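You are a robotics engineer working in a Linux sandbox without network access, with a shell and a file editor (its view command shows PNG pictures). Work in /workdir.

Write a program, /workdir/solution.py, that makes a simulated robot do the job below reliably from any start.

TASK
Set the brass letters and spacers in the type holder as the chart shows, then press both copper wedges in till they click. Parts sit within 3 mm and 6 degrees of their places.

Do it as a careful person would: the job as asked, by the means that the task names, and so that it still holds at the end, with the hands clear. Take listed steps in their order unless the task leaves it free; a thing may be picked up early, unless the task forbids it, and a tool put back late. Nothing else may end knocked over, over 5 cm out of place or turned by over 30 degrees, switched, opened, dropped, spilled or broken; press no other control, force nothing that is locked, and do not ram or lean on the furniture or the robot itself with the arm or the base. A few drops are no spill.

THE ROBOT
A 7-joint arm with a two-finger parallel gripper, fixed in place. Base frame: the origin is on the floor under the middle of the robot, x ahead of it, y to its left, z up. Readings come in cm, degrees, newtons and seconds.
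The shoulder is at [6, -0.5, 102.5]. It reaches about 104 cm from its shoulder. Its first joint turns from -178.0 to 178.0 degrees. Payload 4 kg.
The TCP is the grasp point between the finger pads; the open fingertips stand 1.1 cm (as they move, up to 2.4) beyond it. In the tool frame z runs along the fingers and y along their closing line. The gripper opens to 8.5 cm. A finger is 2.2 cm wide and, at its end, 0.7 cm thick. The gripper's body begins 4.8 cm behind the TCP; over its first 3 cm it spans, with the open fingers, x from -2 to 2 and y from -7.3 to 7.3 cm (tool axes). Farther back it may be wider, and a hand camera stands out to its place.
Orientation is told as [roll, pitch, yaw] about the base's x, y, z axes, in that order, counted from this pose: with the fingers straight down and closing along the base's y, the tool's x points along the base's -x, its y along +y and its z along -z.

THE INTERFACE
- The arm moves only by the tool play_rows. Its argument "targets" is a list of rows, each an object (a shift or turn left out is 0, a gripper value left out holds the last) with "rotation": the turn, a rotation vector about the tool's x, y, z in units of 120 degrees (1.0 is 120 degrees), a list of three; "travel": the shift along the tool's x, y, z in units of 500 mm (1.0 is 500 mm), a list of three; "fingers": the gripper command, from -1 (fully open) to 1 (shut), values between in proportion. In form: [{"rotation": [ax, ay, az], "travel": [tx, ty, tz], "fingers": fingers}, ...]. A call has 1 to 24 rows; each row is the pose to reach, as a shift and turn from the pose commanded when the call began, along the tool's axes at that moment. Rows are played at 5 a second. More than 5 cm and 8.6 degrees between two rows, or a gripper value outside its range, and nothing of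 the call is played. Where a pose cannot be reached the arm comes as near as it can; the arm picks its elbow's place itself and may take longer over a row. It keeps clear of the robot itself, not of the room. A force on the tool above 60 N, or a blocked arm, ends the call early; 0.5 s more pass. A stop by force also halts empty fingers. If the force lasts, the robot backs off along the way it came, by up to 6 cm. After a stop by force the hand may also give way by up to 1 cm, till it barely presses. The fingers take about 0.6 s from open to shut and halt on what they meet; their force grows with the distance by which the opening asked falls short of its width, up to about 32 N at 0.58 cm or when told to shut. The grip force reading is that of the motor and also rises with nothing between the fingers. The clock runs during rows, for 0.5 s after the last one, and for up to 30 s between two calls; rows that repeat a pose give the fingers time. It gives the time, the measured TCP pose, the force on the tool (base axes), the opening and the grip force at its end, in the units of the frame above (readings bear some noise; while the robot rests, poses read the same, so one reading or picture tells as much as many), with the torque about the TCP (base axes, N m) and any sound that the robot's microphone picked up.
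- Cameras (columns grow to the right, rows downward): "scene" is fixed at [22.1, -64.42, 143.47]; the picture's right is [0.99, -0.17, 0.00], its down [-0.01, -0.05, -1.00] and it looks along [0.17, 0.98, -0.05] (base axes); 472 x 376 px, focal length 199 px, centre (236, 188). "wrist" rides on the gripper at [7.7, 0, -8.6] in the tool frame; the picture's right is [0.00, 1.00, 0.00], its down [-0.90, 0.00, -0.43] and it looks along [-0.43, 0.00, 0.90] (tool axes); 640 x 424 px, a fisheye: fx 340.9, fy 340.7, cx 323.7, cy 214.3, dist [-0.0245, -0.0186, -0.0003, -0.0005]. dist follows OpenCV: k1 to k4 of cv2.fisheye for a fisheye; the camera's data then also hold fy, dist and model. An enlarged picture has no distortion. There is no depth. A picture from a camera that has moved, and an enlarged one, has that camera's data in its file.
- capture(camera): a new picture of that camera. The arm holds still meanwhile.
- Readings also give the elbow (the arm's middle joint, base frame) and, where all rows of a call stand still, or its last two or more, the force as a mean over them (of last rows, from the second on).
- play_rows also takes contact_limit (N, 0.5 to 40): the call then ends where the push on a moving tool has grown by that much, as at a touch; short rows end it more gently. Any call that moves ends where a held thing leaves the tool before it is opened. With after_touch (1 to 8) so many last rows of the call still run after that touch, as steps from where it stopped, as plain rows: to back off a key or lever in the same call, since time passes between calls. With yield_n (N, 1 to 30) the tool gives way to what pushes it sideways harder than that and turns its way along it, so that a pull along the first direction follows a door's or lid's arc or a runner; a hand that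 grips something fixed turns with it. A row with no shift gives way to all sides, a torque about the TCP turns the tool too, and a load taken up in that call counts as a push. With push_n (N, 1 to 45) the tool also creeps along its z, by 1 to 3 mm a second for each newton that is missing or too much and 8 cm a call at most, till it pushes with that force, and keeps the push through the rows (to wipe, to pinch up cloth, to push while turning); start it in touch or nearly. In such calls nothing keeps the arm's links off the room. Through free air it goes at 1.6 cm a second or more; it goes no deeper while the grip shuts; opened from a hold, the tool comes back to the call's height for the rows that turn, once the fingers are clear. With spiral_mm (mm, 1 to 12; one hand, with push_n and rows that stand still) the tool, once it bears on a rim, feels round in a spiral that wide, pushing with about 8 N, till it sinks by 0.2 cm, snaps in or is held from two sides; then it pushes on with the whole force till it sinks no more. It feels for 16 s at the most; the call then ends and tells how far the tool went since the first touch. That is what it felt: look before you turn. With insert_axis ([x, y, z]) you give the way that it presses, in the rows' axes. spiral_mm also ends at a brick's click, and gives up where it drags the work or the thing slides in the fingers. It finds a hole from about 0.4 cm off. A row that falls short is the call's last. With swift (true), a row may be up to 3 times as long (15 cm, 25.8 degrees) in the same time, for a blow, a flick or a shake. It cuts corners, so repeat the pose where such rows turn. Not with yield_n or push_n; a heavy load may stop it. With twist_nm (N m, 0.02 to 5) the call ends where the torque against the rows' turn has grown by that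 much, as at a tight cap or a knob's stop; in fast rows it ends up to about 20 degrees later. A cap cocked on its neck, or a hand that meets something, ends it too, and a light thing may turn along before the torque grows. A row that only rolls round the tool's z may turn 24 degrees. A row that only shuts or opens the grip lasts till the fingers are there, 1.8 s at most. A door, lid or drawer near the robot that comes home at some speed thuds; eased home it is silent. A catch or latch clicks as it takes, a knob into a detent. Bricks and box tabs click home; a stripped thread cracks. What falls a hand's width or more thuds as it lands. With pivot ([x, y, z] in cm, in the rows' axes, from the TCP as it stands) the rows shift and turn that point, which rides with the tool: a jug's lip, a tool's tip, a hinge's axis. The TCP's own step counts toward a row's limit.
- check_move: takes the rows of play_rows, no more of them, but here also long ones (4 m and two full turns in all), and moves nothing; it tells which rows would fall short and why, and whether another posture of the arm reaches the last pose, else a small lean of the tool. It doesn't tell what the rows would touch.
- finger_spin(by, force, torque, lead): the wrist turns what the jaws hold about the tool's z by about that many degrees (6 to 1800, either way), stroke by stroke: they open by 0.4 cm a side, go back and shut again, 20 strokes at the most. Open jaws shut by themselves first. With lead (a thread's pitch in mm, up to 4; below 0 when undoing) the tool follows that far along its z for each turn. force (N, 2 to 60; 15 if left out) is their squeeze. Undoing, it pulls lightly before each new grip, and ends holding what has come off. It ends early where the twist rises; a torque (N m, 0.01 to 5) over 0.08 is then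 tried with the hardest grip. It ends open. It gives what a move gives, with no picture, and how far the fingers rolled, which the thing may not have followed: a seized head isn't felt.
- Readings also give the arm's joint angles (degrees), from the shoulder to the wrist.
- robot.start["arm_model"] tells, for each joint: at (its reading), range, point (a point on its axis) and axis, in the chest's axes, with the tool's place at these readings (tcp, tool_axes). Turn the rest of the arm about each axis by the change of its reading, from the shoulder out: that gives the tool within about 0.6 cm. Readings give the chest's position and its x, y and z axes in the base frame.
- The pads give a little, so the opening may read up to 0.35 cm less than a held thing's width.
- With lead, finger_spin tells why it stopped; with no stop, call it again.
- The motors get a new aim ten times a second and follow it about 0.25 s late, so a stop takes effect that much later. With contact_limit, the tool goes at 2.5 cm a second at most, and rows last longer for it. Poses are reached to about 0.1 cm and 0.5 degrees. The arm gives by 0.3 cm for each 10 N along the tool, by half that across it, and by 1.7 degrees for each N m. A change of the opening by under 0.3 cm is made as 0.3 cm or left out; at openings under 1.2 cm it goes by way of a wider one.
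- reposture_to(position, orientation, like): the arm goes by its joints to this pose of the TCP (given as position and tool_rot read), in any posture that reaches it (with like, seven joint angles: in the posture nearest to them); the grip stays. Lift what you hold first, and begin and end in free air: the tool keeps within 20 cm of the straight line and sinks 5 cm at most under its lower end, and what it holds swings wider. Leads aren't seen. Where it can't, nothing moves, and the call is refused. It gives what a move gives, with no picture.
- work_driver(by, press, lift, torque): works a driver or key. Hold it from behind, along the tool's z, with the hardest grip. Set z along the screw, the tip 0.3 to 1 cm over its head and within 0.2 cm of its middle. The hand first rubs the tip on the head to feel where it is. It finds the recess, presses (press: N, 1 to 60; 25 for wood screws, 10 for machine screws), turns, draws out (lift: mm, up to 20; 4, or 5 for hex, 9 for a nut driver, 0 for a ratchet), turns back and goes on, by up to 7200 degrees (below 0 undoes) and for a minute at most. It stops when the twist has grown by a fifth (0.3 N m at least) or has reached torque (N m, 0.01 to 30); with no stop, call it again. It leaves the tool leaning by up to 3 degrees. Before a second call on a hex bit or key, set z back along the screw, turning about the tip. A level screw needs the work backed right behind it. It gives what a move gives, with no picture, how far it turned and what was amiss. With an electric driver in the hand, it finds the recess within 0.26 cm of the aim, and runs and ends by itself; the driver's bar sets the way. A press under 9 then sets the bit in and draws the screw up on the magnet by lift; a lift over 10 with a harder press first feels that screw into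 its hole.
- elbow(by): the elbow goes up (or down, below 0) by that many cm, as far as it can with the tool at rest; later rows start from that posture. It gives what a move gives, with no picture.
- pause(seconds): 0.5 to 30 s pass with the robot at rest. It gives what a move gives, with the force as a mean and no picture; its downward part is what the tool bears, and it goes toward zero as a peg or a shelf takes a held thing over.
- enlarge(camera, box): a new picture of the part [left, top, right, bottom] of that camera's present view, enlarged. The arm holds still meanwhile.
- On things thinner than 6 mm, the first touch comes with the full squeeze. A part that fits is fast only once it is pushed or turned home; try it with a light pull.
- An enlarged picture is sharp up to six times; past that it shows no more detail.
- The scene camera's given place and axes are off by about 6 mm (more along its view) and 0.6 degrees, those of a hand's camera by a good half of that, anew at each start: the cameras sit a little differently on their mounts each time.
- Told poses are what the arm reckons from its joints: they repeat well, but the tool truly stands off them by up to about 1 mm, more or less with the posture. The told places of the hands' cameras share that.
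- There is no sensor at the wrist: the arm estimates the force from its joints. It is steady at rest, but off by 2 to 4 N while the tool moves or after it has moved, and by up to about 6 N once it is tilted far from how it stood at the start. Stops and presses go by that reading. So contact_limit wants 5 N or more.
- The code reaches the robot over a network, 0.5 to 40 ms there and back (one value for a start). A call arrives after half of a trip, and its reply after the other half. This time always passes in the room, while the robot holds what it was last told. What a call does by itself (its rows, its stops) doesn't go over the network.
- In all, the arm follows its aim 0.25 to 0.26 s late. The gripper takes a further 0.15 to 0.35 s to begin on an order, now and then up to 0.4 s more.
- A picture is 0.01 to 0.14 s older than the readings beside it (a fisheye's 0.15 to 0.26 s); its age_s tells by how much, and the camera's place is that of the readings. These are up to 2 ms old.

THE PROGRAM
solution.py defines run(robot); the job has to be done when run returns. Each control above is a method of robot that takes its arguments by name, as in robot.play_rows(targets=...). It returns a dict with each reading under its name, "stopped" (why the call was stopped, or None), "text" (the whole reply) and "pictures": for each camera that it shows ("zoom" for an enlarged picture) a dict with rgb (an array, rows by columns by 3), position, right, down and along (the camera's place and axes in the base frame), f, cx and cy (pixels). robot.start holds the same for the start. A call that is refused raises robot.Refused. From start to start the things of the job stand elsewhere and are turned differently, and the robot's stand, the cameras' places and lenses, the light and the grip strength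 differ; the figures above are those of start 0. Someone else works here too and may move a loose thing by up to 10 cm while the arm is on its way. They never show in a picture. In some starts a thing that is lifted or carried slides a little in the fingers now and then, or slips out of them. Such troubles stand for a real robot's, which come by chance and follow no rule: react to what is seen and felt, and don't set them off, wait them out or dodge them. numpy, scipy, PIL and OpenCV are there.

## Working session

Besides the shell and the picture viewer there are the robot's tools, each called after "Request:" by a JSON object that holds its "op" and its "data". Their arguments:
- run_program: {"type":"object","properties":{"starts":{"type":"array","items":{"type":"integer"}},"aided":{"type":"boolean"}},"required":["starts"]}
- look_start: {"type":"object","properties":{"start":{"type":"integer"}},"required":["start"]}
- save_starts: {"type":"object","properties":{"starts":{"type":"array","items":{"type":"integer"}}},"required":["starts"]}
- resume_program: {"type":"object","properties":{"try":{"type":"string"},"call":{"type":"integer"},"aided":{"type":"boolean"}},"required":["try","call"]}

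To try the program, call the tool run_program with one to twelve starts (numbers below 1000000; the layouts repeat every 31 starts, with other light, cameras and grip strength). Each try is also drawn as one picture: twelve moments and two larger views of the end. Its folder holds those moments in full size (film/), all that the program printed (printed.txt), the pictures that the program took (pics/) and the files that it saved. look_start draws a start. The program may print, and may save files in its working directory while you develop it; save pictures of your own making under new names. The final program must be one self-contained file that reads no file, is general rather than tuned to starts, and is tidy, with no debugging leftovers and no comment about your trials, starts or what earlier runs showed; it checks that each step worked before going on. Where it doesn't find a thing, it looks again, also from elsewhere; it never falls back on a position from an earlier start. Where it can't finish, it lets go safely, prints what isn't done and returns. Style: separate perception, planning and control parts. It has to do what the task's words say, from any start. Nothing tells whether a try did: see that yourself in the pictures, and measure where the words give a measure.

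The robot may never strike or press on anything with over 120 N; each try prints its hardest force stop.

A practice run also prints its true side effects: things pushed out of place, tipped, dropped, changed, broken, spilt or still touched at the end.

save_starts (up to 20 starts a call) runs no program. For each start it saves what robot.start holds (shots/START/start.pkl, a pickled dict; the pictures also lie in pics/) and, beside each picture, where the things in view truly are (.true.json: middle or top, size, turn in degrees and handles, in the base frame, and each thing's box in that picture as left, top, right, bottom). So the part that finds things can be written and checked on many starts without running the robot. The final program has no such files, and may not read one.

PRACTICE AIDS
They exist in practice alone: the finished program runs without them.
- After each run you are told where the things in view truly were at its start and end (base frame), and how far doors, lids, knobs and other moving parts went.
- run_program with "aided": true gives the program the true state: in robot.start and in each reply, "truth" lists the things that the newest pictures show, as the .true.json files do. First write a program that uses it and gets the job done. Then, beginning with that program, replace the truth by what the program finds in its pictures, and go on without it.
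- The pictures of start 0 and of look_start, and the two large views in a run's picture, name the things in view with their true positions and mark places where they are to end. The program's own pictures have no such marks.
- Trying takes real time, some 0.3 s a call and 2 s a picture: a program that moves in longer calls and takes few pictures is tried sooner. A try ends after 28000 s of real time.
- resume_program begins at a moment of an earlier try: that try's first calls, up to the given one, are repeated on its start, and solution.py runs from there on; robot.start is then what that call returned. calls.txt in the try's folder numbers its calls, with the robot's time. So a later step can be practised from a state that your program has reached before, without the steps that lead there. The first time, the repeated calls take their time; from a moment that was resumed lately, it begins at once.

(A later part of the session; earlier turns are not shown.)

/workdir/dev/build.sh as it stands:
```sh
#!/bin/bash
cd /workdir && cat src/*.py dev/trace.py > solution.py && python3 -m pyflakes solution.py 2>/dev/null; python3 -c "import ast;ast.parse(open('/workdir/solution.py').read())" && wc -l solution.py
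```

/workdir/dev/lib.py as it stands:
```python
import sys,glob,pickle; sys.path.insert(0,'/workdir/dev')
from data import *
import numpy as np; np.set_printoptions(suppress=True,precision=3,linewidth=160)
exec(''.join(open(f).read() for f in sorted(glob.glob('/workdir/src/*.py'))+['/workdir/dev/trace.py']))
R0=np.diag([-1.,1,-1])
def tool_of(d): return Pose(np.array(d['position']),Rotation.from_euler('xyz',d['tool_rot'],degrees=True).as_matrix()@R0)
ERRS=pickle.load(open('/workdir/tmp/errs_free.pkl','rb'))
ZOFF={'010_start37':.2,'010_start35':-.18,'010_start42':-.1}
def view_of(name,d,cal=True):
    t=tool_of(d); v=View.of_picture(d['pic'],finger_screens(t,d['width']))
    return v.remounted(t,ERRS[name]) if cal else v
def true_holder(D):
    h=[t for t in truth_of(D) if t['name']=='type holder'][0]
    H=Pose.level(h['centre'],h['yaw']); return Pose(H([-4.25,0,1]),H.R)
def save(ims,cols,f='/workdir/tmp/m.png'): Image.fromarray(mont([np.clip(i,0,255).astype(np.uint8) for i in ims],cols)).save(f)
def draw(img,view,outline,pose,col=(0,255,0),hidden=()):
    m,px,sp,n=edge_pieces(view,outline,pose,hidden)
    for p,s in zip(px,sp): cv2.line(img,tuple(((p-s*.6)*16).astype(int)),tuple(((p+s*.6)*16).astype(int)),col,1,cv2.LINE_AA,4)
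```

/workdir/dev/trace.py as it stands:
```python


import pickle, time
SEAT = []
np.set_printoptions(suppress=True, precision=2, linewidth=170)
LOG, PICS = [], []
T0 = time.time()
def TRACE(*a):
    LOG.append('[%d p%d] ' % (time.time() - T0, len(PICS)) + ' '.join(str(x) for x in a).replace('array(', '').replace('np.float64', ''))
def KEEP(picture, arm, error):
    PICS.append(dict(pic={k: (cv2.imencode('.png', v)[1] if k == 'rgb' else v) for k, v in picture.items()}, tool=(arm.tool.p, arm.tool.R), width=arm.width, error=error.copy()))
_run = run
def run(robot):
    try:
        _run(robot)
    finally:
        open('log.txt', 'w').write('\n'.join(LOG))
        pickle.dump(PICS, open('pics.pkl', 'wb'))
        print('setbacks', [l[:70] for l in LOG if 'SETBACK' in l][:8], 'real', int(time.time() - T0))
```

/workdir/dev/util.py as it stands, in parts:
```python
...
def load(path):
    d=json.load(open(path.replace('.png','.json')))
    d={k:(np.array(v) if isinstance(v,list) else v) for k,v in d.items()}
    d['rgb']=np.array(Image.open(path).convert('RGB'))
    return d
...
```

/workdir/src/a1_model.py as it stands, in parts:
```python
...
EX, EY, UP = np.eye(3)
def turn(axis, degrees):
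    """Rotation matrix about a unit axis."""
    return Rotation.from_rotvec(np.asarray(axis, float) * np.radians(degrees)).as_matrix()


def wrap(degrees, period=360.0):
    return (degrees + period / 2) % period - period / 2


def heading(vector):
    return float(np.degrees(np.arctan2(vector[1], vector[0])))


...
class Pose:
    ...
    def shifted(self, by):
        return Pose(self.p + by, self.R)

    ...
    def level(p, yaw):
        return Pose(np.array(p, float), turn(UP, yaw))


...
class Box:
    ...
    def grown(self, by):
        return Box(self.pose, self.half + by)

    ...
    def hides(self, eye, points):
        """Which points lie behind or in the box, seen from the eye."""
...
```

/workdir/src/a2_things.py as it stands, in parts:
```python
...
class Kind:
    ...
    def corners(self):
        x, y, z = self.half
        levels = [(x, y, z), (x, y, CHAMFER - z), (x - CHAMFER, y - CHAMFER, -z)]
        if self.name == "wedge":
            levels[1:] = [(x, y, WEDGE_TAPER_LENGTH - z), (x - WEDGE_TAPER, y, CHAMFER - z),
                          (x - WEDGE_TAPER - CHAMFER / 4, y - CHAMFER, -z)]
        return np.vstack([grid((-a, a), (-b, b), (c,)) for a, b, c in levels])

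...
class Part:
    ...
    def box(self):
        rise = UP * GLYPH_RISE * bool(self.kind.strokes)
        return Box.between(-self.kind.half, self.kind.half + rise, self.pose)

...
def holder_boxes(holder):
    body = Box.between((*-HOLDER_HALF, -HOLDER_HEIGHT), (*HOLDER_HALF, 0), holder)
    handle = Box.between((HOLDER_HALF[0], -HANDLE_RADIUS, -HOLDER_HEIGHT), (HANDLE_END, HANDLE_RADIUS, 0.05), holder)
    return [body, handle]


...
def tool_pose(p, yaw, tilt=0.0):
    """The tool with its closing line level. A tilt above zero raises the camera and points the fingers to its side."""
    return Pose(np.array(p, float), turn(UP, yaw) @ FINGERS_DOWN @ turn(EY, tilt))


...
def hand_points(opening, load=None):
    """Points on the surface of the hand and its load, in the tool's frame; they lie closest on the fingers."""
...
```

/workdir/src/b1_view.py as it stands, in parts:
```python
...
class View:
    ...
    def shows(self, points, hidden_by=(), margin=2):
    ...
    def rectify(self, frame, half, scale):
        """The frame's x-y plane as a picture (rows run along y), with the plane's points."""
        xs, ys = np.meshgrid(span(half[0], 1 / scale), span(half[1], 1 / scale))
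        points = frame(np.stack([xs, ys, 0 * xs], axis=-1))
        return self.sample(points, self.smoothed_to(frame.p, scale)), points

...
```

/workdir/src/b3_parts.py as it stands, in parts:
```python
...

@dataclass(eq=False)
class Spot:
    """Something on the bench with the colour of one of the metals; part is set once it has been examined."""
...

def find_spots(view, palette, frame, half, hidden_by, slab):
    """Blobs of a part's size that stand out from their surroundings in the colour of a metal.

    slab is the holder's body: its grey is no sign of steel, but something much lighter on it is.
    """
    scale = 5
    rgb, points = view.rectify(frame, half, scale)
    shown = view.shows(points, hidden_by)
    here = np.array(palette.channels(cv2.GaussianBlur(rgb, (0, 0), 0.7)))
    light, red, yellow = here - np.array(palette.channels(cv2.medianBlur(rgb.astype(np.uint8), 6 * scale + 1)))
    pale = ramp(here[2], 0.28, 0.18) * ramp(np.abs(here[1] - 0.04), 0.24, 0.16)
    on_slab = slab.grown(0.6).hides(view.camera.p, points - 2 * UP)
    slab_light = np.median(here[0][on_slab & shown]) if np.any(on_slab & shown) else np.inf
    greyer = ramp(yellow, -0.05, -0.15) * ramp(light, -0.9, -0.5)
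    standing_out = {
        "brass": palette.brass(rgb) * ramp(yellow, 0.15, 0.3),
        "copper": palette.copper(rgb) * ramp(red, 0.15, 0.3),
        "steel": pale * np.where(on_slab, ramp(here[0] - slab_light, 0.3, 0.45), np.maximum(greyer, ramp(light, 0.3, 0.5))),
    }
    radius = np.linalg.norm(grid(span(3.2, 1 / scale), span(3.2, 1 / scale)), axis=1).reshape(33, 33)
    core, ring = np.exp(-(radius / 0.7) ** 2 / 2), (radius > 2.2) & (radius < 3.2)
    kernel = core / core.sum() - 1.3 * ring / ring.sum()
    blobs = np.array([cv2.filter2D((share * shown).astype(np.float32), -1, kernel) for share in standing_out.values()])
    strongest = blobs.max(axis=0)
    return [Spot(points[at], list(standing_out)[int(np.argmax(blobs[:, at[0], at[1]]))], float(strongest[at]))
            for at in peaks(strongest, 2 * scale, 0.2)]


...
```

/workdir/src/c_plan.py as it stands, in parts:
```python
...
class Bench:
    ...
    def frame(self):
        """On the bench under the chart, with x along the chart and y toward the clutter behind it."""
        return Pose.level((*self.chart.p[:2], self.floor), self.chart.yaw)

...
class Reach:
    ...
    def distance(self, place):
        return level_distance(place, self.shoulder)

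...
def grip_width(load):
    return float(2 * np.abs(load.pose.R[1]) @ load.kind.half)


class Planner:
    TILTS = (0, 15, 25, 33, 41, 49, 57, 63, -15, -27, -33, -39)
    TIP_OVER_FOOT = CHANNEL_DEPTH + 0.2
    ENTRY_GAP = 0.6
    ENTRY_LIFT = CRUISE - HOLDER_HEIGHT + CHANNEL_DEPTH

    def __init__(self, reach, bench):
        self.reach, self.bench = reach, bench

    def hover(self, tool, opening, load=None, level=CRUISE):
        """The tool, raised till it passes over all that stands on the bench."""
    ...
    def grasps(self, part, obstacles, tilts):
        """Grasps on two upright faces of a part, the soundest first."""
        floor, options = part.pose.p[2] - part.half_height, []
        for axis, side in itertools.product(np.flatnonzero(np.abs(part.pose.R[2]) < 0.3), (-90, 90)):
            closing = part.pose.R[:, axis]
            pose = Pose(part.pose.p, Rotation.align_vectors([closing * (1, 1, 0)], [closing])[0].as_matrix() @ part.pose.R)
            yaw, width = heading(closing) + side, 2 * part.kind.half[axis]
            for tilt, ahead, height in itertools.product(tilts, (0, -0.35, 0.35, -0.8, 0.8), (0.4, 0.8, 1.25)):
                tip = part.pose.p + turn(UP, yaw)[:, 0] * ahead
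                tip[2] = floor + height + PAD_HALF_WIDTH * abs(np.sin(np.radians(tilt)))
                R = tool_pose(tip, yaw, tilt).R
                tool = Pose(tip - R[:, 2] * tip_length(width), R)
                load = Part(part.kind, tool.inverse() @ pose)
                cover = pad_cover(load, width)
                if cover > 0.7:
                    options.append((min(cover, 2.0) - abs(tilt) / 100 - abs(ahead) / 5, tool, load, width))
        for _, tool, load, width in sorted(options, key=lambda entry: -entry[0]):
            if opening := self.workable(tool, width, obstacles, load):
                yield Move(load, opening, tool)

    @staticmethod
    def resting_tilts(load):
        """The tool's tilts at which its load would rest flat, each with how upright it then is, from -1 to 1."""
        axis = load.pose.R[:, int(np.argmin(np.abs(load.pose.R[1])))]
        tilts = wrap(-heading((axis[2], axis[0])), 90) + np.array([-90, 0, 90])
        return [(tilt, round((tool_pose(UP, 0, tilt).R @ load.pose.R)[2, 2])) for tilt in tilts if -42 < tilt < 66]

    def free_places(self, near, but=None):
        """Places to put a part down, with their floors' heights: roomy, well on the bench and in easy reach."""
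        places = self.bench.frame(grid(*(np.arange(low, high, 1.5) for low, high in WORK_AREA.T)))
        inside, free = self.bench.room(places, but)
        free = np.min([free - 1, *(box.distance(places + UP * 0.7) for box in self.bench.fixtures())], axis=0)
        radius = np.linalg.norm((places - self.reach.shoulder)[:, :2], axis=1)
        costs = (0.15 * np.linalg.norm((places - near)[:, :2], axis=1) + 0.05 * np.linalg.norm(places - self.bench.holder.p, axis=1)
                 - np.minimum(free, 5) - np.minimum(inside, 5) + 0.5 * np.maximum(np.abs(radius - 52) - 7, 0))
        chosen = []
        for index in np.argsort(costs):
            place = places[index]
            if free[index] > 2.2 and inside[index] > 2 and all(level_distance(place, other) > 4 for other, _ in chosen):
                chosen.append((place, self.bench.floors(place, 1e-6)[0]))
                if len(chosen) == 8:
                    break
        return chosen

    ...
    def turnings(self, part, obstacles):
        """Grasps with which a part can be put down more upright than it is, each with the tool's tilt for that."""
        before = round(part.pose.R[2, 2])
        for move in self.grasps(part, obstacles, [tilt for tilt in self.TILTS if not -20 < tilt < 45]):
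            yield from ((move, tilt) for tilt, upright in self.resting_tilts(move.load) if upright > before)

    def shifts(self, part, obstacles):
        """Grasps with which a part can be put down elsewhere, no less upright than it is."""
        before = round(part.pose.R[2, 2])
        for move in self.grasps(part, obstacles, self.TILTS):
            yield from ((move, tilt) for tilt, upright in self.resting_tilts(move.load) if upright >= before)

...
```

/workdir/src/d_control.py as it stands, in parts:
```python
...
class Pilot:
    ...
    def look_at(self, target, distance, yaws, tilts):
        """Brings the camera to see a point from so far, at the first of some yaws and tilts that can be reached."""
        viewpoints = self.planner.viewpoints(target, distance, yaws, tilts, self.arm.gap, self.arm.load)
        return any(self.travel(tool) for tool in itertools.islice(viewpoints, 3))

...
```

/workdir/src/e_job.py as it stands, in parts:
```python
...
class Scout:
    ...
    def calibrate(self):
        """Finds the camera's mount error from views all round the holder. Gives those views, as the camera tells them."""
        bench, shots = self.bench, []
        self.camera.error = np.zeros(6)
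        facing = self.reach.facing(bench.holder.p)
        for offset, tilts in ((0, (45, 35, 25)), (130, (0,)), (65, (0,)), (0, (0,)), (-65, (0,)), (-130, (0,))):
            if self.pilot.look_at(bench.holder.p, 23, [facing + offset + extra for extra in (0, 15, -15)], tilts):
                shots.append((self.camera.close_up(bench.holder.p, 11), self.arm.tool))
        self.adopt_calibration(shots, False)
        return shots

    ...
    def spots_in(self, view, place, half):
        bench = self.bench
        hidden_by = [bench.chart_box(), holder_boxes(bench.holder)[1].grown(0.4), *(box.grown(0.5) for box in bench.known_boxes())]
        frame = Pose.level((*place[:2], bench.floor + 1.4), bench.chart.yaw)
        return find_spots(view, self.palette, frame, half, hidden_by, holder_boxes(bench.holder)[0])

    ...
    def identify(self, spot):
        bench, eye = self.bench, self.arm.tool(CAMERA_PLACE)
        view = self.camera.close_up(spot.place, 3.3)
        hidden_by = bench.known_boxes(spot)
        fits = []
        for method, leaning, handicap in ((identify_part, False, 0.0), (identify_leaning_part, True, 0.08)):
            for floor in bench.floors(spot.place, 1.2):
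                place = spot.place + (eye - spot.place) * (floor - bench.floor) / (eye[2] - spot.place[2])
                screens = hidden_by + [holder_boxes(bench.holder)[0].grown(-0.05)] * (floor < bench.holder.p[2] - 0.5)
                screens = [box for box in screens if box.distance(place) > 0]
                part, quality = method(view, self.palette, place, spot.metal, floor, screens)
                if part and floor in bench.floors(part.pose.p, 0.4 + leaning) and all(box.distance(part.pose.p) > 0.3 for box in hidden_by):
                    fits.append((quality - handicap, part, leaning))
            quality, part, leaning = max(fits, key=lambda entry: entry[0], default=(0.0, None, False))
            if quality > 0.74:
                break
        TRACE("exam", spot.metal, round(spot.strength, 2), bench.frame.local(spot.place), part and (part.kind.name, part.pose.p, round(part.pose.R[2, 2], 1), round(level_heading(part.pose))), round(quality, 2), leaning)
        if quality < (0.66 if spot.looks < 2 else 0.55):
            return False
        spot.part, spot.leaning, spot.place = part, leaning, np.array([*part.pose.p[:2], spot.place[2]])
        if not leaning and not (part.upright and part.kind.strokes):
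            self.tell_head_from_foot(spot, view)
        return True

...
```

```bash
cd /workdir && python3 - <<'E'
p='/workdir/src/c_plan.py'; s=open(p).read()
s=s.replace('''    TILTS = (0, 15, 25, 33, 41, 49, 57, 63, -15, -27, -33, -39)
''','''    SHIFTING_TILTS = (0, 15, 25, 33, 41, 49, 57, -15, -27)
    TURNING_TILTS = (57, -33, 52, -38, 62, -28)
''')
s=s.replace('''        """Grasps on two upright faces of a part, the soundest first."""''','''        """Grasps on two upright faces of a part: those with much pad on it and with the earlier of the tilts first."""''')
s=s.replace('''options.append((min(cover, 2.0) - abs(tilt) / 100 - abs(ahead) / 5, tool, load, width))''','''options.append((min(cover, 1.8) - 0.15 * tilts.index(tilt) - abs(ahead) / 5, tool, load, width))''')
old=s[s.index('    @staticmethod\n    def resting_tilts'):s.index('    def free_places')]
new='''    @staticmethod
    def resting_tilts(load):
        """The tool's tilts at which its load can rest flat on a floor, each with how upright it then is, from -1 to 1."""
        axis, found = load.pose.R[:, int(np.argmin(np.abs(load.pose.R[1])))], []
        for tilt in wrap(-heading((axis[2], axis[0])), 90) + np.array([-90, 0, 90]):
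            up = tool_pose(UP, 0, tilt).R[2]
            clearance = (hand_points(round(grip_width(load), 1)) @ up).min() - (load.box.corners() @ up).min()
            if -42 < tilt < 66 and clearance > 0.28:
                found.append((tilt, round(up @ load.pose.R[:, 2])))
        return found

'''
s=s.replace(old,new)
s=s.replace("self.grasps(part, obstacles, [tilt for tilt in self.TILTS if not -20 < tilt < 45])","self.grasps(part, obstacles, self.TURNING_TILTS)")
s=s.replace("self.grasps(part, obstacles, self.TILTS)","self.grasps(part, obstacles, self.SHIFTING_TILTS)")
s=s.replace("(0, -0.35, 0.35, -0.8, 0.8), (0.4, 0.8, 1.25))","(0, -0.3, 0.3, -0.8, 0.8), (0.35, 0.75, 1.25))")
open(p,'w').write(s)
E
python3 dev/plan_test.py; dev/build.sh
```

```text
009_start33 2 s:I D:m15I N:I A:m25I H:I s:m0I s:I E:I D:m25I A:I M:I s:I w:f-38I w:m0f-33I 3s
009_start34 2 s:I D:m15I N:I A:m25I H:I s:I s:I E:m0I D:m25I A:m0I M:I s:I w:f57I w:f-33I 2s
009_start36 2 s:I D:I N:I A:I H:I s:I s:m15I E:m15I D:I A:m41I M:m15I s:I w:f57I w:m0f57I 2s
009_start38 2 s:m15I D:I N:I A:I H:I s:I s:I E:I D:I A:m0I M:I s:I w:m0f-33I w:m15f57I 3s
010_start31 2 s:I D:m15I N:I A:I H:I s:m0f-28I s:I E:m15I D:I A:I M:I s:I w:m15f57I w:m15f-33I 5s
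010_start32 2 s:I D:m15I N:I A:m25I H:I s:m15I s:I E:I D:I A:I M:I s:I w:m15f-28I w:m0f-33I 3s
010_start35 2 s:I D:I N:I A:I H:I s:I E:m15I D:I A:I M:I s:m0I w:f-33I s:I w:f-33I 3s
010_start37 2 s:I D:I N:I A:m15I H:I s:I s:I E:I D:I A:I M:m25I s:I w:m0f-28I w:m0f57I 3s
010_start39 2 s:m15I D:I N:I A:m0I H:I s:I s:I E:m15I D:m15I A:I M:I s:I w:m0f57I w:f-33I 3s
010_start40 2 s:I D:I N:m15I A:m0I H:I s:I s:I E:I D:I A:I M:I s:I w:f-33I w:f-33I 2s
010_start41 2 s:I D:I N:I A:m15I H:I s:I s:I E:m25I D:I A:m33I M:m33I s:m15I w:f57I w:f-33I 3s
010_start42 2 s:I D:m25I N:I A:I H:I s:I s:I E:m33I D:I A:I M:m25I s:I w:m15f-33I w:f-33I 3s
2123 solution.py
```

Request:
{"op": "run_program", "data": {"starts": [6]}}

```text
start 6: the program crashed; ended at 67 s after 40 calls; force stops 0; side effects: none; picture: runs/016_start6/film.png
truly, at the start (base frame, cm): type holder middle [37.3, 34.1, 89.5], turned -45.0 degrees; spacer middle [21.9, 36.9, 89.5], turned -44.0 degrees; letter d block middle [7.1, 50.3, 89.7], turned 120.0 degrees; letter n block middle [51.3, 27.5, 89.7], turned 148.0 degrees; letter a block middle [27.9, 64.5, 89.7], turned -96.0 degrees; letter h block middle [53.2, 10.7, 90.2], turned -152.0 degrees; spacer middle [58.2, 21.2, 90.0], turned -76.0 degrees; letter e block middle [33.9, 54.1, 89.7], turned 38.0 degrees; letter d block middle [32.1, 29.1, 89.7], turned 137.0 degrees; letter a block middle [34.5, 25.9, 89.7], turned 86.0 degrees; letter m block middle [34.6, 59.7, 89.7], turned -46.0 degrees; spacer middle [29.0, 30.9, 89.5], turned 96.0 degrees; copper wedge middle [25.8, 42.2, 89.3], turned -156.0 degrees; copper wedge middle [58.5, 1.5, 89.3], turned 6.0 degrees; letter l block middle [55.4, 23.7, 90.2], turned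 -49.0 degrees; setting chart middle [56.1, 39.2, 94.1], turned -45.0 degrees
truly, at the end (base frame, cm): type holder middle [37.3, 34.1, 89.5], turned -45.0 degrees; spacer middle [21.9, 36.9, 89.5], turned -44.0 degrees; letter d block middle [7.1, 50.3, 89.7], turned 120.0 degrees; letter n block middle [51.3, 27.5, 89.7], turned 148.0 degrees; letter a block middle [27.9, 64.5, 89.7], turned -96.0 degrees; letter h block middle [53.2, 10.7, 90.2], turned -152.0 degrees; spacer middle [58.2, 21.2, 90.0], turned -76.0 degrees; letter e block middle [33.9, 54.1, 89.7], turned 38.0 degrees; letter d block middle [32.1, 29.1, 89.7], turned 137.0 degrees; letter a block middle [34.5, 25.9, 89.7], turned 86.0 degrees; letter m block middle [34.6, 59.7, 89.7], turned -46.0 degrees; spacer middle [29.0, 30.9, 89.5], turned 96.0 degrees; copper wedge middle [25.8, 42.2, 89.3], turned -156.0 degrees; copper wedge middle [58.5, 1.5, 89.3], turned 6.0 degrees; type tray middle [18.9, 53.5, 88.9], turned -45.0 degrees; letter o block middle [23.0, 49.7, 90.2], turned 133.0 degrees
Not done: nothing is set
setbacks [] real 69
Traceback (most recent call last):
  File "solution.py", line 2119, in run
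    _run(robot)
    ~~~~^^^^^^^
  File "solution.py", line 2102, in run
    job.do()
    ~~~~~~^^
  File "solution.py", line 2068, in do
    self.prepare()
    ~~~~~~~~~~~~^^
  File "solution.py", line 1959, in prepare
    self.scout.examine_new(0.35)
    ~~~~~~~~~~~~~~~~~~~~~~^^^^^^
  File "solution.py", line 1718, in examine_new
    self.examine(min(waiting, key=lambda spot: level_distance(spot.place, self.arm.tool.p)))
    ~~~~~~~~~~~~^^^^^^^^^^^^^^^^^^^^^^^^^^^^^^^^^^^^^^^^^^^^^^^^^^^^^^^^^^^^^^^^^^^^^^^^^^^^
  File "solution.py", line 1670, in examine
    if self.identify(spot):
       ~~~~~~~~~~~~~^^^^^^
  File "solution.py", line 1681, in identify
    screens = hidden_by + [holder_boxes(bench.holder)[0].grown(-0.05)] * (floor < bench.holder.p[2] - 0.5)
                          ~~~~~~~~~~~~~~~~~~~~~~~~~~~~~~~~~~~~~~~~~~~~~^~~~~~~~~~~~~~~~~~~~~~~~~~~~~~~~~~~
TypeError: can't multiply sequence by non-int of type 'numpy.bool'
```

```bash
cd /workdir && wc -l src/*.py | tail -12; cat runs/016_start6/log.txt
```

```text
   155 src/a1_model.py
   218 src/a2_things.py
   205 src/b1_view.py
   200 src/b2_find.py
   107 src/b3_parts.py
    99 src/b4_check.py
   373 src/c_plan.py
   170 src/d_control.py
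   577 src/e_job.py
  2104 total
[26 p7] cal [ 0.09 -0.54 -0.83] [ 0.01 -0.15 -1.07] [34.28 37.1  90.5 ] -43.6
[39 p7] touch 0.05
[42 p7] cal [ 0.08 -0.66 -0.87] [ 0.04 -0.15 -1.84] [34.28 37.09 90.55] -42.9
[49 p9] chart [['s', 'D', 'N', 'A', 'H', 's', 'w'], ['s', 'E', 'D', 'A', 'M', 's', 'w']]
[64 p15] trays [([-30.  , -14.33,   0.  ]), 137), ([ 22.67, -16.17,   0.  ]), 137)]
[64 p15] spots s0.70(9,-6) s0.75(21,-10) s0.78(30,-21) c0.81(35,-25) s0.64(26,-6) s0.60(37,-17) b0.68(25,-22) s0.22(41,-17) s0.20(41,-8) s0.57(4,-6) s0.54(-4,-6) s0.54(0,-6) b0.69(17,-11) b0.42(11,-11) b0.73(-24,-15) b0.76(-23,2) s0.65(-16,-25) b0.61(-19,-5) s0.62(-7,-24) s0.59(-11,-5) c0.64(-17,-17) b0.35(1,-24) b0.30(-3,-23) b0.71(-31,0) b0.55(-35,-25) s0.23(-44,-26)
```

```bash
cd /workdir && python3 - <<'E'
p='/workdir/src/e_job.py'; s=open(p).read()
s=s.replace('''        for offset, tilts in ((0, (45, 35, 25)), (130, (0,)), (65, (0,)), (0, (0,)), (-65, (0,)), (-130, (0,))):
            if self.pilot.look_at(bench.holder.p, 23, [facing + offset + extra for extra in (0, 15, -15)], tilts):
''','''        for offset, tilt, aside in ((0, 40, 0), (130, 0, 0), (65, 0, 0), (0, 0, 11), (0, 0, -11), (-65, 0, 0), (-130, 0, 0)):
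            target = bench.holder.p + turn(UP, facing) @ (-0.4 * abs(aside), aside, 0)
            if self.pilot.look_at(target, 23, [facing + offset + extra for extra in (0, 15, -15)], (tilt, 0.7 * tilt)):
''')
s=s.replace('''                screens = hidden_by + [holder_boxes(bench.holder)[0].grown(-0.05)] * (floor < bench.holder.p[2] - 0.5)
                screens = [box for box in screens if box.distance(place) > 0]
''','''                screens = hidden_by + (holder_boxes(bench.holder) if floor < bench.holder.p[2] - 0.5 else [])
''')
s=s.replace("place = spot.place + (eye - spot.place) * (floor - bench.floor) / (eye[2] - spot.place[2])","place = spot.place + (eye - spot.place) * (floor - bench.floor) / (eye[2] - spot.place[2])")
open(p,'w').write(s)
p='/workdir/src/b3_parts.py'; s=open(p).read()
s=s.replace('''def find_spots(view, palette, frame, half, hidden_by, slab):
    """Blobs of a part's size that stand out from their surroundings in the colour of a metal.
''','''def find_spots(view, palette, frame, half, hidden_by, slab):
    """Blobs of a part's size that stand out from their surroundings in the colour of a metal, around a frame on the bench.
''')
s=s.replace('''    rgb, points = view.rectify(frame, half, scale)
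    shown = view.shows(points, hidden_by)
''','''    rgb, points = view.rectify(frame.shifted(UP * SPOT_HEIGHT), half, scale)
    ground = view.camera.p + (points - view.camera.p) * (1 + SPOT_HEIGHT / (view.camera.p[2] - points[..., 2:]))
    shown = view.shows(ground, hidden_by)
''')
s=s.replace("hides(view.camera.p, points - 2 * UP)","hides(view.camera.p, ground)")
s=s.replace('''    kernel = core / core.sum() - 1.3 * ring / ring.sum()
    blobs = np.array([cv2.filter2D((share * shown).astype(np.float32), -1, kernel) for share in standing_out.values()])
''','''    kernels = {metal: core / core.sum() - (1.3 if metal == "steel" else 0.4) * ring / ring.sum() for metal in standing_out}
    blobs = np.array([cv2.filter2D((share * shown).astype(np.float32), -1, kernels[metal]) for metal, share in standing_out.items()])
''')
s=s.replace('''@dataclass(eq=False)
class Spot:''','''SPOT_HEIGHT = 1.4


@dataclass(eq=False)
class Spot:''')
open(p,'w').write(s)
p='/workdir/src/e_job.py'; s=open(p).read()
s=s.replace("Pose.level((*place[:2], bench.floor + 1.4), bench.chart.yaw)","Pose.level((*place[:2], bench.floor), bench.chart.yaw)")
s=s.replace("bench.floor + 1.4","bench.floor + SPOT_HEIGHT")
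open(p,'w').write(s)
E
dev/build.sh
```

```text
2127 solution.py
```

Request:
{"op": "run_program", "data": {"starts": [6]}}

```text
start 6: the program ran to its end; ended at 1017 s after 635 calls; force stops 0; side effects: none; picture: runs/017_start6/film.png
truly, at the start (base frame, cm): type holder middle [37.3, 34.1, 89.5], turned -45.0 degrees; spacer middle [21.9, 36.9, 89.5], turned -44.0 degrees; letter d block middle [7.1, 50.3, 89.7], turned 120.0 degrees; letter n block middle [51.3, 27.5, 89.7], turned 148.0 degrees; letter a block middle [27.9, 64.5, 89.7], turned -96.0 degrees; letter h block middle [53.2, 10.7, 90.2], turned -152.0 degrees; spacer middle [58.2, 21.2, 90.0], turned -76.0 degrees; letter e block middle [33.9, 54.1, 89.7], turned 38.0 degrees; letter d block middle [32.1, 29.1, 89.7], turned 137.0 degrees; letter a block middle [34.5, 25.9, 89.7], turned 86.0 degrees; letter m block middle [34.6, 59.7, 89.7], turned -46.0 degrees; spacer middle [29.0, 30.9, 89.5], turned 96.0 degrees; copper wedge middle [25.8, 42.2, 89.3], turned -156.0 degrees; copper wedge middle [58.5, 1.5, 89.3], turned 6.0 degrees; letter l block middle [55.4, 23.7, 90.2], turned -49.0 degrees; setting chart middle [56.1, 39.2, 94.1], turned -45.0 degrees
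truly, at the end (base frame, cm): type holder middle [37.3, 34.1, 89.5], turned -45.0 degrees; spacer middle [35.1, 33.3, 90.5], turned -45.0 degrees; letter d block middle [31.2, 37.2, 90.7], turned -45.0 degrees; letter n block middle [34.4, 40.0, 90.7], turned 135.0 degrees; letter a block middle [32.4, 36.0, 90.7], turned -45.0 degrees; letter h block middle [37.1, 37.4, 90.7], turned 135.0 degrees; spacer middle [38.1, 36.3, 90.5], turned -45.0 degrees; spacer middle [29.2, 39.2, 90.5], turned -45.0 degrees; letter e block middle [30.2, 38.2, 90.7], turned -45.0 degrees; letter d block middle [33.3, 41.2, 90.7], turned -45.0 degrees; letter a block middle [35.8, 38.7, 90.7], turned -45.0 degrees; letter m block middle [33.8, 34.5, 90.7], turned -45.0 degrees; spacer middle [32.3, 42.2, 90.5], turned -45.0 degrees; copper wedge middle [36.2, 32.2, 90.5], turned 135.0 degrees; copper wedge middle [39.3, 35.2, 90.5], turned 135.0 degrees; letter o block middle [23.0, 49.7, 90.2], turned 133.0 degrees
truly, parts that move: gauge foot slides from 0 (shut) to 16 (open) mm: -0 at the start, -0 to -0 on the way, -0 at the end
Both rows are set and both wedges have clicked.
setbacks [] real 1075
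```

```bash
cd /workdir && cut -c1-190 runs/017_start6/log.txt
```

```text
[28 p8] cal [ 0.03 -0.31 -0.88] [0.02 0.03 0.25] [34.24 37.11 90.53] -45.0
[41 p8] touch 0.06
[45 p8] cal [ 0.08 -0.29 -0.91] [ 0.04 -0.08  0.28] [34.24 37.11 90.59] -45.0
[51 p10] chart [['s', 'D', 'N', 'A', 'H', 's', 'w'], ['s', 'E', 'D', 'A', 'M', 's', 'w']]
[66 p16] trays [([ 23.33, -15.33,   0.  ]), 135), ([-29.33, -15.33,   0.  ]), 135)]
[66 p16] spots s0.76(21,-10) c0.80(35,-24) s0.76(31,-20) b0.70(25,-21) s0.52(38,-17) b0.67(18,-10) b0.42(12,-11) s0.21(41,-8) b0.39(1,-24) b0.75(-23,-0) b0.71(-24,-15) s0.67(-16,-25) s0.64(-
[70 p18] exam brass 0.5 [-35.6 -25.8   1.4] ('D', [ 7.09, 50.3 , 89.69]), (1.0), 120) 0.86 False
[72 p19] gone steel [-37.8 -28.2   1.4] 0.45
[74 p20] gone steel [-31.4 -27.8   1.4] 0.39
[77 p22] exam brass 0.71 [-23.6 -15.2   1.4] ('O', [22.98, 49.73, 90.18]), (1.0), 133) 0.9 False
[80 p24] exam copper 0.72 [-16.4 -18.2   1.4] ('wedge', [25.82, 42.24, 89.39]), (0.0), 115) 0.84 False
[80 p24]   head 0.23
[83 p26] exam steel 0.67 [-15.4 -24.8   1.4] ('spacer', [21.94, 36.89, 89.59]), (-1.0), 136) 0.84 False
[83 p26]   head 0.0
[87 p27]   head -0.0
[92 p28]   head 0.03
[96 p29]   head 0.02
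[101 p31] exam steel 0.74 [-17.  -28.    1.4] ('spacer', [17.61, 35.87, 89.59]), (-1.0), -1) 0.52 False
[106 p32] gone steel [-17.  -28.    1.4] 0.74
[113 p34] exam steel 0.5 [-21.4 -28.    1.4] ('spacer', [15.25, 38.82, 89.29]), (0.0), 46) 0.48 False
[117 p35] gone steel [-21.4 -28.    1.4] 0.5
[120 p36] gone steel [-28.  -28.4   1.4] 0.4
[124 p38] exam steel 0.8 [ -6.2 -24.2   1.4] ('spacer', [28.98, 30.93, 89.59]), (1.0), 96) 0.83 False
[124 p38]   head 0.02
[127 p39]   head 0.04
[132 p40]   head 0.02
[135 p41]   head 0.03
[139 p43] exam brass 0.6 [ -2.6 -22.8   1.4] ('D', [32.16, 29.11, 89.69]), (1.0), 137) 0.85 False
[141 p45] exam brass 0.68 [  1.2 -23.4   1.4] ('A', [34.53, 25.95, 89.69]), (1.0), 86) 0.85 False
[144 p47] exam brass 0.42 [ 11.8 -10.4   1.4] ('N', [51.26, 27.51, 89.69]), (1.0), -32) 0.88 False
[147 p49] exam brass 0.67 [ 17.6 -10.6   1.4] ('L', [55.33, 23.72, 90.19]), (1.0), -49) 0.91 False
[150 p51] exam steel 0.8 [ 21.2 -10.8   1.4] ('spacer', [58.18, 21.18, 90.09]), (1.0), 104) 0.92 False
[150 p51]   head 0.0
[153 p52]   head 0.03
[158 p53]   head 0.05
[162 p54]   head 0.07
[165 p56] exam brass 0.7 [ 25.4 -21.4   1.4] ('H', [53.27, 10.71, 90.19]), (1.0), -152) 0.88 False
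[168 p58] exam steel 0.76 [ 30.  -20.4   1.4] ('spacer', [57.74,  8.01, 90.09]), (1.0), 114) 0.89 False
[168 p58]   head 0.01
[171 p59]   head 0.02
[174 p60]   head 0.05
[177 p61]   head 0.07
[182 p63] exam copper 0.8 [ 35.8 -24.    1.4] ('wedge', [58.47,  1.46, 89.39]), (-0.0), -84) 0.87 False
[182 p63]   head 0.1
[184 p64]   head 0.23
[190 p66] exam steel 0.77 [ 36.  -28.4   1.4] ('spacer', [55.2 , -1.48, 89.56]), (0.0), 0) 0.52 True
[195 p67] gone steel [ 36.  -28.4   1.4] 0.77
[202 p69] exam steel 0.55 [ 31.8 -28.8   1.4] ('spacer', [52.56,  1.3 , 89.29]), (-0.0), -45) 0.54 False
[207 p70] gone steel [ 31.8 -28.8   1.4] 0.55
[210 p71] gone steel [ 25.4 -28.    1.4] 0.59
[213 p72] gone steel [ 37.6 -16.8   1.4] 0.52
[215 p73] gone steel [ 40.6 -12.    1.4] 0.48
[220 p75] exam brass 0.61 [-19.2  -4.2   1.4] ('E', [33.91, 54.11, 89.69]), (1.0), 38) 0.88 False
[224 p77] exam brass 0.75 [-22.4  -0.4   1.4] ('M', [34.46, 59.63, 89.69]), (1.0), -46) 0.85 False
[227 p79] exam brass 0.67 [-30.   -1.8   1.4] ('A', [27.78, 64.42, 89.69]), (1.0), -96) 0.87 False
[227 p79] move spacer [28.98 30.93 89.59] open 3.4 [-84.  -0.] None
[229 p80] track spacer 0.88 1.0
[243 p81] holder 0.86 [0.05 0.04 0.  ] 0.0
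[244 p82] held spacer steady 0.75 slid 0.86 [-0.06 -0.    0.15] 0.9
[255 p82] in spacer 0 0 left 0.04
[257 p82] slide 0.1
[262 p83] holder 0.86 [-0.02  0.04  0.  ] -0.0
[262 p83] seat sp 0.93 +0.03 +0.00
[262 p83] move D [32.16 29.11 89.69] open 3.4 [-43.  -0.] None
[265 p84] track D 0.86 0.86
[282 p85] holder 0.85 [ 0.01 -0.02  0.  ] 0.1
[283 p86] held D steady 0.72 slid 0.76 [ 0. -0.  0.] 0.0
[293 p86] in D 0 0 left 0.06
[295 p86] slide 0.11
[301 p87] holder 0.86 [0.01 0.02 0.  ] -0.0
[301 p87] seat sp 0.90 +0.00 +0.00 | D 0.85 +0.03 -0.00
[301 p87] move N [51.26 27.51 89.69] open 3.4 [-212.   -0.] None
[304 p88] track N 0.8 0.83
[315 p89] holder 0.85 [ 0.02 -0.03  0.  ] -0.0
[316 p90] held N steady 0.66 slid 0.76 [-0.16 -0.    0.39] 2.6
[327 p90] in N 0 0 left 0.09
[329 p90] slide 0.09
[334 p91] holder 0.86 [-0.06  0.02  0.  ] 0.0
[334 p91] seat sp 0.92 -0.00 +0.00 | D 0.84 +0.10 +0.06 | N 0.89 +0.07 +0.05
[334 p91] move A [34.53 25.95 89.69] open 3.4 [-94.  -0.] None
[337 p92] track A 0.87 0.88
[348 p93] holder 0.84 [ 0.01 -0.02  0.  ] 0.0
[349 p94] held A steady 0.77 slid 0.80 [-0.05  0.    0.  ] 0.1
[360 p94] in A 0 0 left 0.08
[363 p94] slide 0.05
[369 p95] holder 0.83 [0.01 0.02 0.  ] -0.0
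[369 p95] seat sp 0.89 -0.01 +0.01 | D 0.85 +0.04 +0.06 | N 0.89 +0.07 +0.06 | A 0.90 +0.03 -0.00
[369 p95] move H [53.27 10.71 90.19] open 3.4 [-152.   -0.] None
[371 p96] track H 0.85 0.86
[385 p97] holder 0.83 [-0.02 -0.04  0.  ] 0.0
[386 p98] held H steady 0.79 slid 0.83 [0.05 0.   0.  ] 0.1
[401 p98] in H 0 0 left 0.04
[404 p98] slide 0.07
[410 p99] holder 0.55 [-0.06  0.06  0.  ] 0.0
[410 p99] seat sp 0.81 +0.07 +0.02 | D 0.84 +0.10 +0.06 | N 0.90 +0.07 +0.06 | A 0.90 +0.09 +0.06 | H 0.88 +0.02 +0.06
[410 p99] move spacer [57.74  8.01 90.09] open 3.4 [-246.   -0.] None
[414 p100] track spacer 0.89 1.0
[427 p101] holder 0.84 [ 0.09 -0.04  0.  ] -0.0
[428 p102] held spacer steady 0.72 slid 0.90 [-0.02 -0.    0.05] 1.4
[441 p102] in spacer 0 0 left 0.04
[444 p102] slide 0.08
[450 p103] holder 0.85 [-0.03  0.02  0.  ] -0.1
[450 p103] seat sp 0.89 -0.01 +0.00 | D 0.84 +0.04 +0.07 | N 0.90 +0.01 +0.00 | A 0.91 +0.03 -0.00 | H 0.92 +0.02 +0.06 | sp 0.92 +0.03 -0.03
[450 p103] move spacer [58.18 21.18 90.09] open 3.4 [-256.   -0.] None
[454 p104] track spacer 0.89 1.0
[467 p105] holder 0.83 [ 0.05 -0.02  0.  ] 0.1
[468 p106] held spacer steady 0.77 slid 0.92 [-0.02 -0.    0.05] 1.2
[481 p106] in spacer 0 0 left 0.03
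[484 p106] slide 0.09
[490 p107] holder 0.83 [-0.05  0.    0.  ] -0.1
[490 p107] seat sp 0.89 -0.01 +0.00 | D 0.85 +0.05 +0.06 | N 0.89 +0.01 +0.00 | A 0.91 +0.03 +0.00 | H 0.92 +0.02 +0.06 | sp 0.92 +0.03 -0.03 | sp 0.94 +0.01 -0.01
[490 p107] move E [33.91 54.11 89.69] open 3.4 [-142.   -0.] None
[492 p108] track E 0.88 0.87
[502 p109] holder 0.85 [0.14 0.03 0.  ] 0.2
[503 p110] held E steady 0.77 slid 0.80 [-0.06 -0.    0.  ] 0.0
[514 p110] in E 0 0 left 0.02
[517 p110] slide 0.09
[522 p111] holder 0.83 [-0.12 -0.01  0.  ] -0.1
[522 p111] seat D 0.85 +0.05 +0.06 | N 0.89 +0.01 +0.00 | A 0.91 +0.03 +0.00 | H 0.91 +0.02 +0.06 | sp 0.92 +0.04 -0.03 | sp 0.93 +0.01 -0.00 | E 0.82 +0.04 +0.06
[522 p111] move D [ 7.09 50.3  89.69] open 3.4 [-60.  -0.] None
[526 p112] track D 0.88 0.88
[542 p113] holder 0.84 [ 0.01 -0.    0.  ] 0.1
[543 p114] held D steady 0.72 slid 0.81 [0.03 0.   0.  ] 0.0
[557 p114] in D 0 0 left 0.04
[560 p114] slide 0.11
[566 p115] holder 0.84 [-0.05 -0.02  0.  ] -0.1
[566 p115] seat N 0.89 +0.01 -0.00 | A 0.90 +0.03 +0.00 | H 0.92 +0.02 +0.06 | sp 0.91 +0.04 -0.03 | sp 0.92 -0.00 -0.00 | E 0.83 +0.04 +0.06 | D 0.81 +0.07 +0.06
[567 p115] move A [27.78 64.42 89.69] open 3.6 [-186.   15.] ([18.89, 55.32, 90.19]), [-13.,  15.]))
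[570 p116] track A 0.85 0.92
[591 p116] down 0.22
[598 p118] exam brass 1.0 [-30.6  -14.01   1.4 ] ('A', [18.83, 55.37, 90.19]), (1.0), 76) 0.9 False
[598 p118] move A [18.83 55.37 90.19] open 3.4 [-104.   -0.] None
[600 p119] track A 0.92 0.82
[612 p120] holder 0.85 [0.04 0.01 0.  ] 0.1
[613 p121] held A steady 0.73 slid 0.80 [ 0.04 -0.    0.  ] 0.1
[627 p121] in A 0 0 left 0.02
[630 p121] slide 0.14
[635 p122] holder 0.82 [-0.03 -0.    0.  ] -0.2
[635 p122] seat A 0.90 +0.03 +0.06 | H 0.91 +0.02 +0.06 | sp 0.91 +0.04 -0.03 | sp 0.90 +0.00 +0.01 | E 0.82 +0.04 +0.06 | D 0.82 +0.08 +0.06 | A 0.86 -0.01 +0.12
[636 p122] move M [34.46 59.63 89.69] open 3.7 [-136.   25.] ([18.89, 55.32, 90.19]), [-13.,  25.]))
[639 p123] track M 0.86 0.97
[659 p123] down 0.11
[665 p125] exam brass 1.0 [-30.5  -13.82   1.4 ] ('M', [18.88, 55.34, 90.19]), (1.0), 77) 0.9 False
[665 p125] move M [18.88 55.34 90.19] open 3.4 [-103.   -0.] None
[667 p126] track M 0.92 0.82
[682 p127] holder 0.84 [-0.   -0.05  0.  ] 0.2
[683 p128] held M steady 0.76 slid 0.76 [-0.02 -0.    0.  ] 0.0
[697 p128] in M 0 0 left 0.05
[700 p128] slide 0.07
[707 p129] holder 0.85 [0.01 0.04 0.  ] -0.2
[707 p129] seat H 0.92 +0.02 +0.06 | sp 0.92 +0.04 -0.03 | sp 0.91 -0.01 -0.00 | E 0.82 +0.04 +0.06 | D 0.81 +0.02 +0.07 | A 0.87 +0.05 +0.12 | M 0.87 +0.00 +0.06
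[707 p129] move spacer [21.94 36.89 89.59] open 3.0 [-134.  -38.] ([16.77, 53.2 , 89.99]), [-11.,  52.]))
[710 p130] track spacer 0.88 0.97
[732 p130] down 0.15
[739 p132] exam steel 1.0 [-30.52 -17.01   1.4 ] ('spacer', [16.71, 53.29, 89.99]), (0.0), 78) 0.92 False
[739 p132]   head 0.02
[743 p133]   head 0.08
[749 p134]   head 0.1
[752 p135]   head 0.11
[752 p135] move spacer [16.71 53.29 89.99] open 3.0 [-192.  -33.] ([16.77, 53.2 , 90.09]), [-191.,   57.]))
[756 p136] track spacer 0.86 1.0
[777 p136] down 0.31
[784 p138] exam steel 1.0 [-30.29 -16.95   1.4 ] ('spacer', [16.95, 53.19, 90.09]), (1.0), 78) 0.93 False
[784 p138]   head 0.0
[786 p139]   head 0.0
[789 p140]   head 0.0
[789 p140] move spacer [16.95 53.19 90.09] open 3.4 [-102.   -0.] None
[793 p141] track spacer 0.91 0.96
[805 p142] holder 0.87 [ 0. -0.  0.] 0.2
[806 p143] held spacer steady 0.83 slid 0.91 [-0.01 -0.    0.  ] 0.0
[816 p143] in spacer 0 0 left 0.07
[819 p143] slide 0.17
[825 p144] holder 0.84 [0.   0.02 0.  ] -0.1
[826 p144] seat sp 0.92 +0.04 -0.03 | sp 0.90 -0.01 -0.00 | E 0.83 +0.04 +0.06 | D 0.82 +0.02 +0.06 | A 0.87 +0.05 +0.12 | M 0.87 +0.00 +0.06 | sp 0.88 +0.04 +0.00
[828 p144] move wedge [25.82 42.24 89.39] open 3.6 [-65.  -0.] ([16.77, 53.2 , 89.89]), [-161.,    0.]))
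[833 p145] track wedge 0.91 1.0
[849 p145] down 0.28
[856 p147] exam copper 1.0 [-30.48 -17.17   1.4 ] ('wedge', [16.78, 53.18, 89.89]), (0.0), 19) 0.93 False
[856 p147]   head 0.18
[859 p148]   head 0.31
[860 p148] move wedge [58.47  1.46 89.39] open 2.5 [-174.   -0.] ([57.14, 12.96, 89.89]), [-76.,  -0.]))
[864 p149] track wedge 0.87 1.0
[881 p149] down 0.25
[888 p151] exam copper 1.0 [ 26.53 -17.23   1.4 ] ('wedge', [57.15, 12.88, 89.89]), (0.0), 14) 0.93 False
[888 p151]   head 0.21
[888 p151] move wedge [57.15 12.88 89.89] open 3.4 [-76.  57.] ([57.14, 12.96, 90.09]), [-76., -33.]))
[892 p152] track wedge 0.87 1.0
[908 p152] down 0.42
[915 p154] exam copper 1.0 [ 26.51 -17.42   1.4 ] ('wedge', [57.15, 12.69, 90.09]), (1.0), 105) 0.93 False
[915 p154]   head 0.43
[915 p154] move wedge [57.15 12.69 90.09] open 3.4 [-255.   -0.] None
[918 p155] track wedge 0.9 1.0
[928 p156] holder 0.87 [ 0.03 -0.02  0.  ] -0.0
[929 p157] held wedge steady 0.82 slid 0.94 [-0.03 -0.    0.08] 1.0
[947 p157] in wedge 0 0 left 0.06
[955 p158] holder 0.81 [-0.02  0.03  0.  ] 0.0
[955 p158] seat sp 0.90 -0.00 +0.01 | E 0.82 +0.04 +0.06 | D 0.83 +0.03 +0.06 | A 0.88 +0.05 +0.12 | M 0.88 +0.00 +0.06 | sp 0.88 +0.03 +0.01 | we 0.69 +0.12 -0.07
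[967 p158] press 14 0 0.0
[971 p158]    > 924.6 heard: snap
[971 p158] press 22 1 -0.08
[978 p159] holder 0.83 [ 0.02 -0.02  0.  ] 0.1
[978 p159] seat sp 0.91 -0.01 -0.00 | E 0.82 +0.04 +0.06 | D 0.83 +0.03 +0.06 | A 0.87 +0.05 +0.12 | M 0.87 +0.00 +0.06 | sp 0.88 +0.04 +0.00 | we 0.70 +0.04 -0.01
[978 p159] move wedge [16.78 53.18 89.89] open 3.4 [-251.  -33.] ([16.77, 53.2 , 90.09]), [-191.,   57.]))
[982 p160] track wedge 0.94 0.58
[1002 p160] down 0.37
[1010 p162] exam copper 1.0 [-30.16 -17.2    1.4 ] ('wedge', [16.91, 53.19, 90.09]), (1.0), 169) 0.93 False
[1010 p162]   head 0.44
[1010 p162] move wedge [16.91 53.19 90.09] open 3.4 [-191.   -0.] None
[1014 p163] track wedge 0.94 1.0
[1024 p164] holder 0.9 [-0.07 -0.01  0.  ] 0.1
[1025 p165] held wedge steady 0.75 slid 0.93 [ 0.   -0.    0.07] 1.2
[1039 p165] in wedge 0 0 left 0.05
[1045 p166] holder 0.82 [0.07 0.03 0.  ] -0.1
[1045 p166] seat E 0.83 +0.04 +0.06 | D 0.82 +0.03 +0.06 | A 0.88 +0.05 +0.12 | M 0.88 +0.00 +0.06 | sp 0.91 +0.04 +0.01 | we 0.84 +0.10 -0.01 | we 0.73 +0.15 -0.06
[1058 p166] press 14 1 0.03
[1062 p166] press 22 1 0.01
[1066 p166]    > 1009.3 heard: snap
[1066 p166] press 30 2 -0.1
[1072 p167] holder 0.82 [0. 0. 0.] 0.1
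[1073 p167] seat E 0.82 +0.04 +0.06 | D 0.83 +0.04 +0.06 | A 0.88 +0.05 +0.13 | M 0.87 +0.00 +0.06 | sp 0.92 +0.03 +0.01 | we 0.82 +0.11 -0.01 | we 0.72 +0.03 -0.01
```

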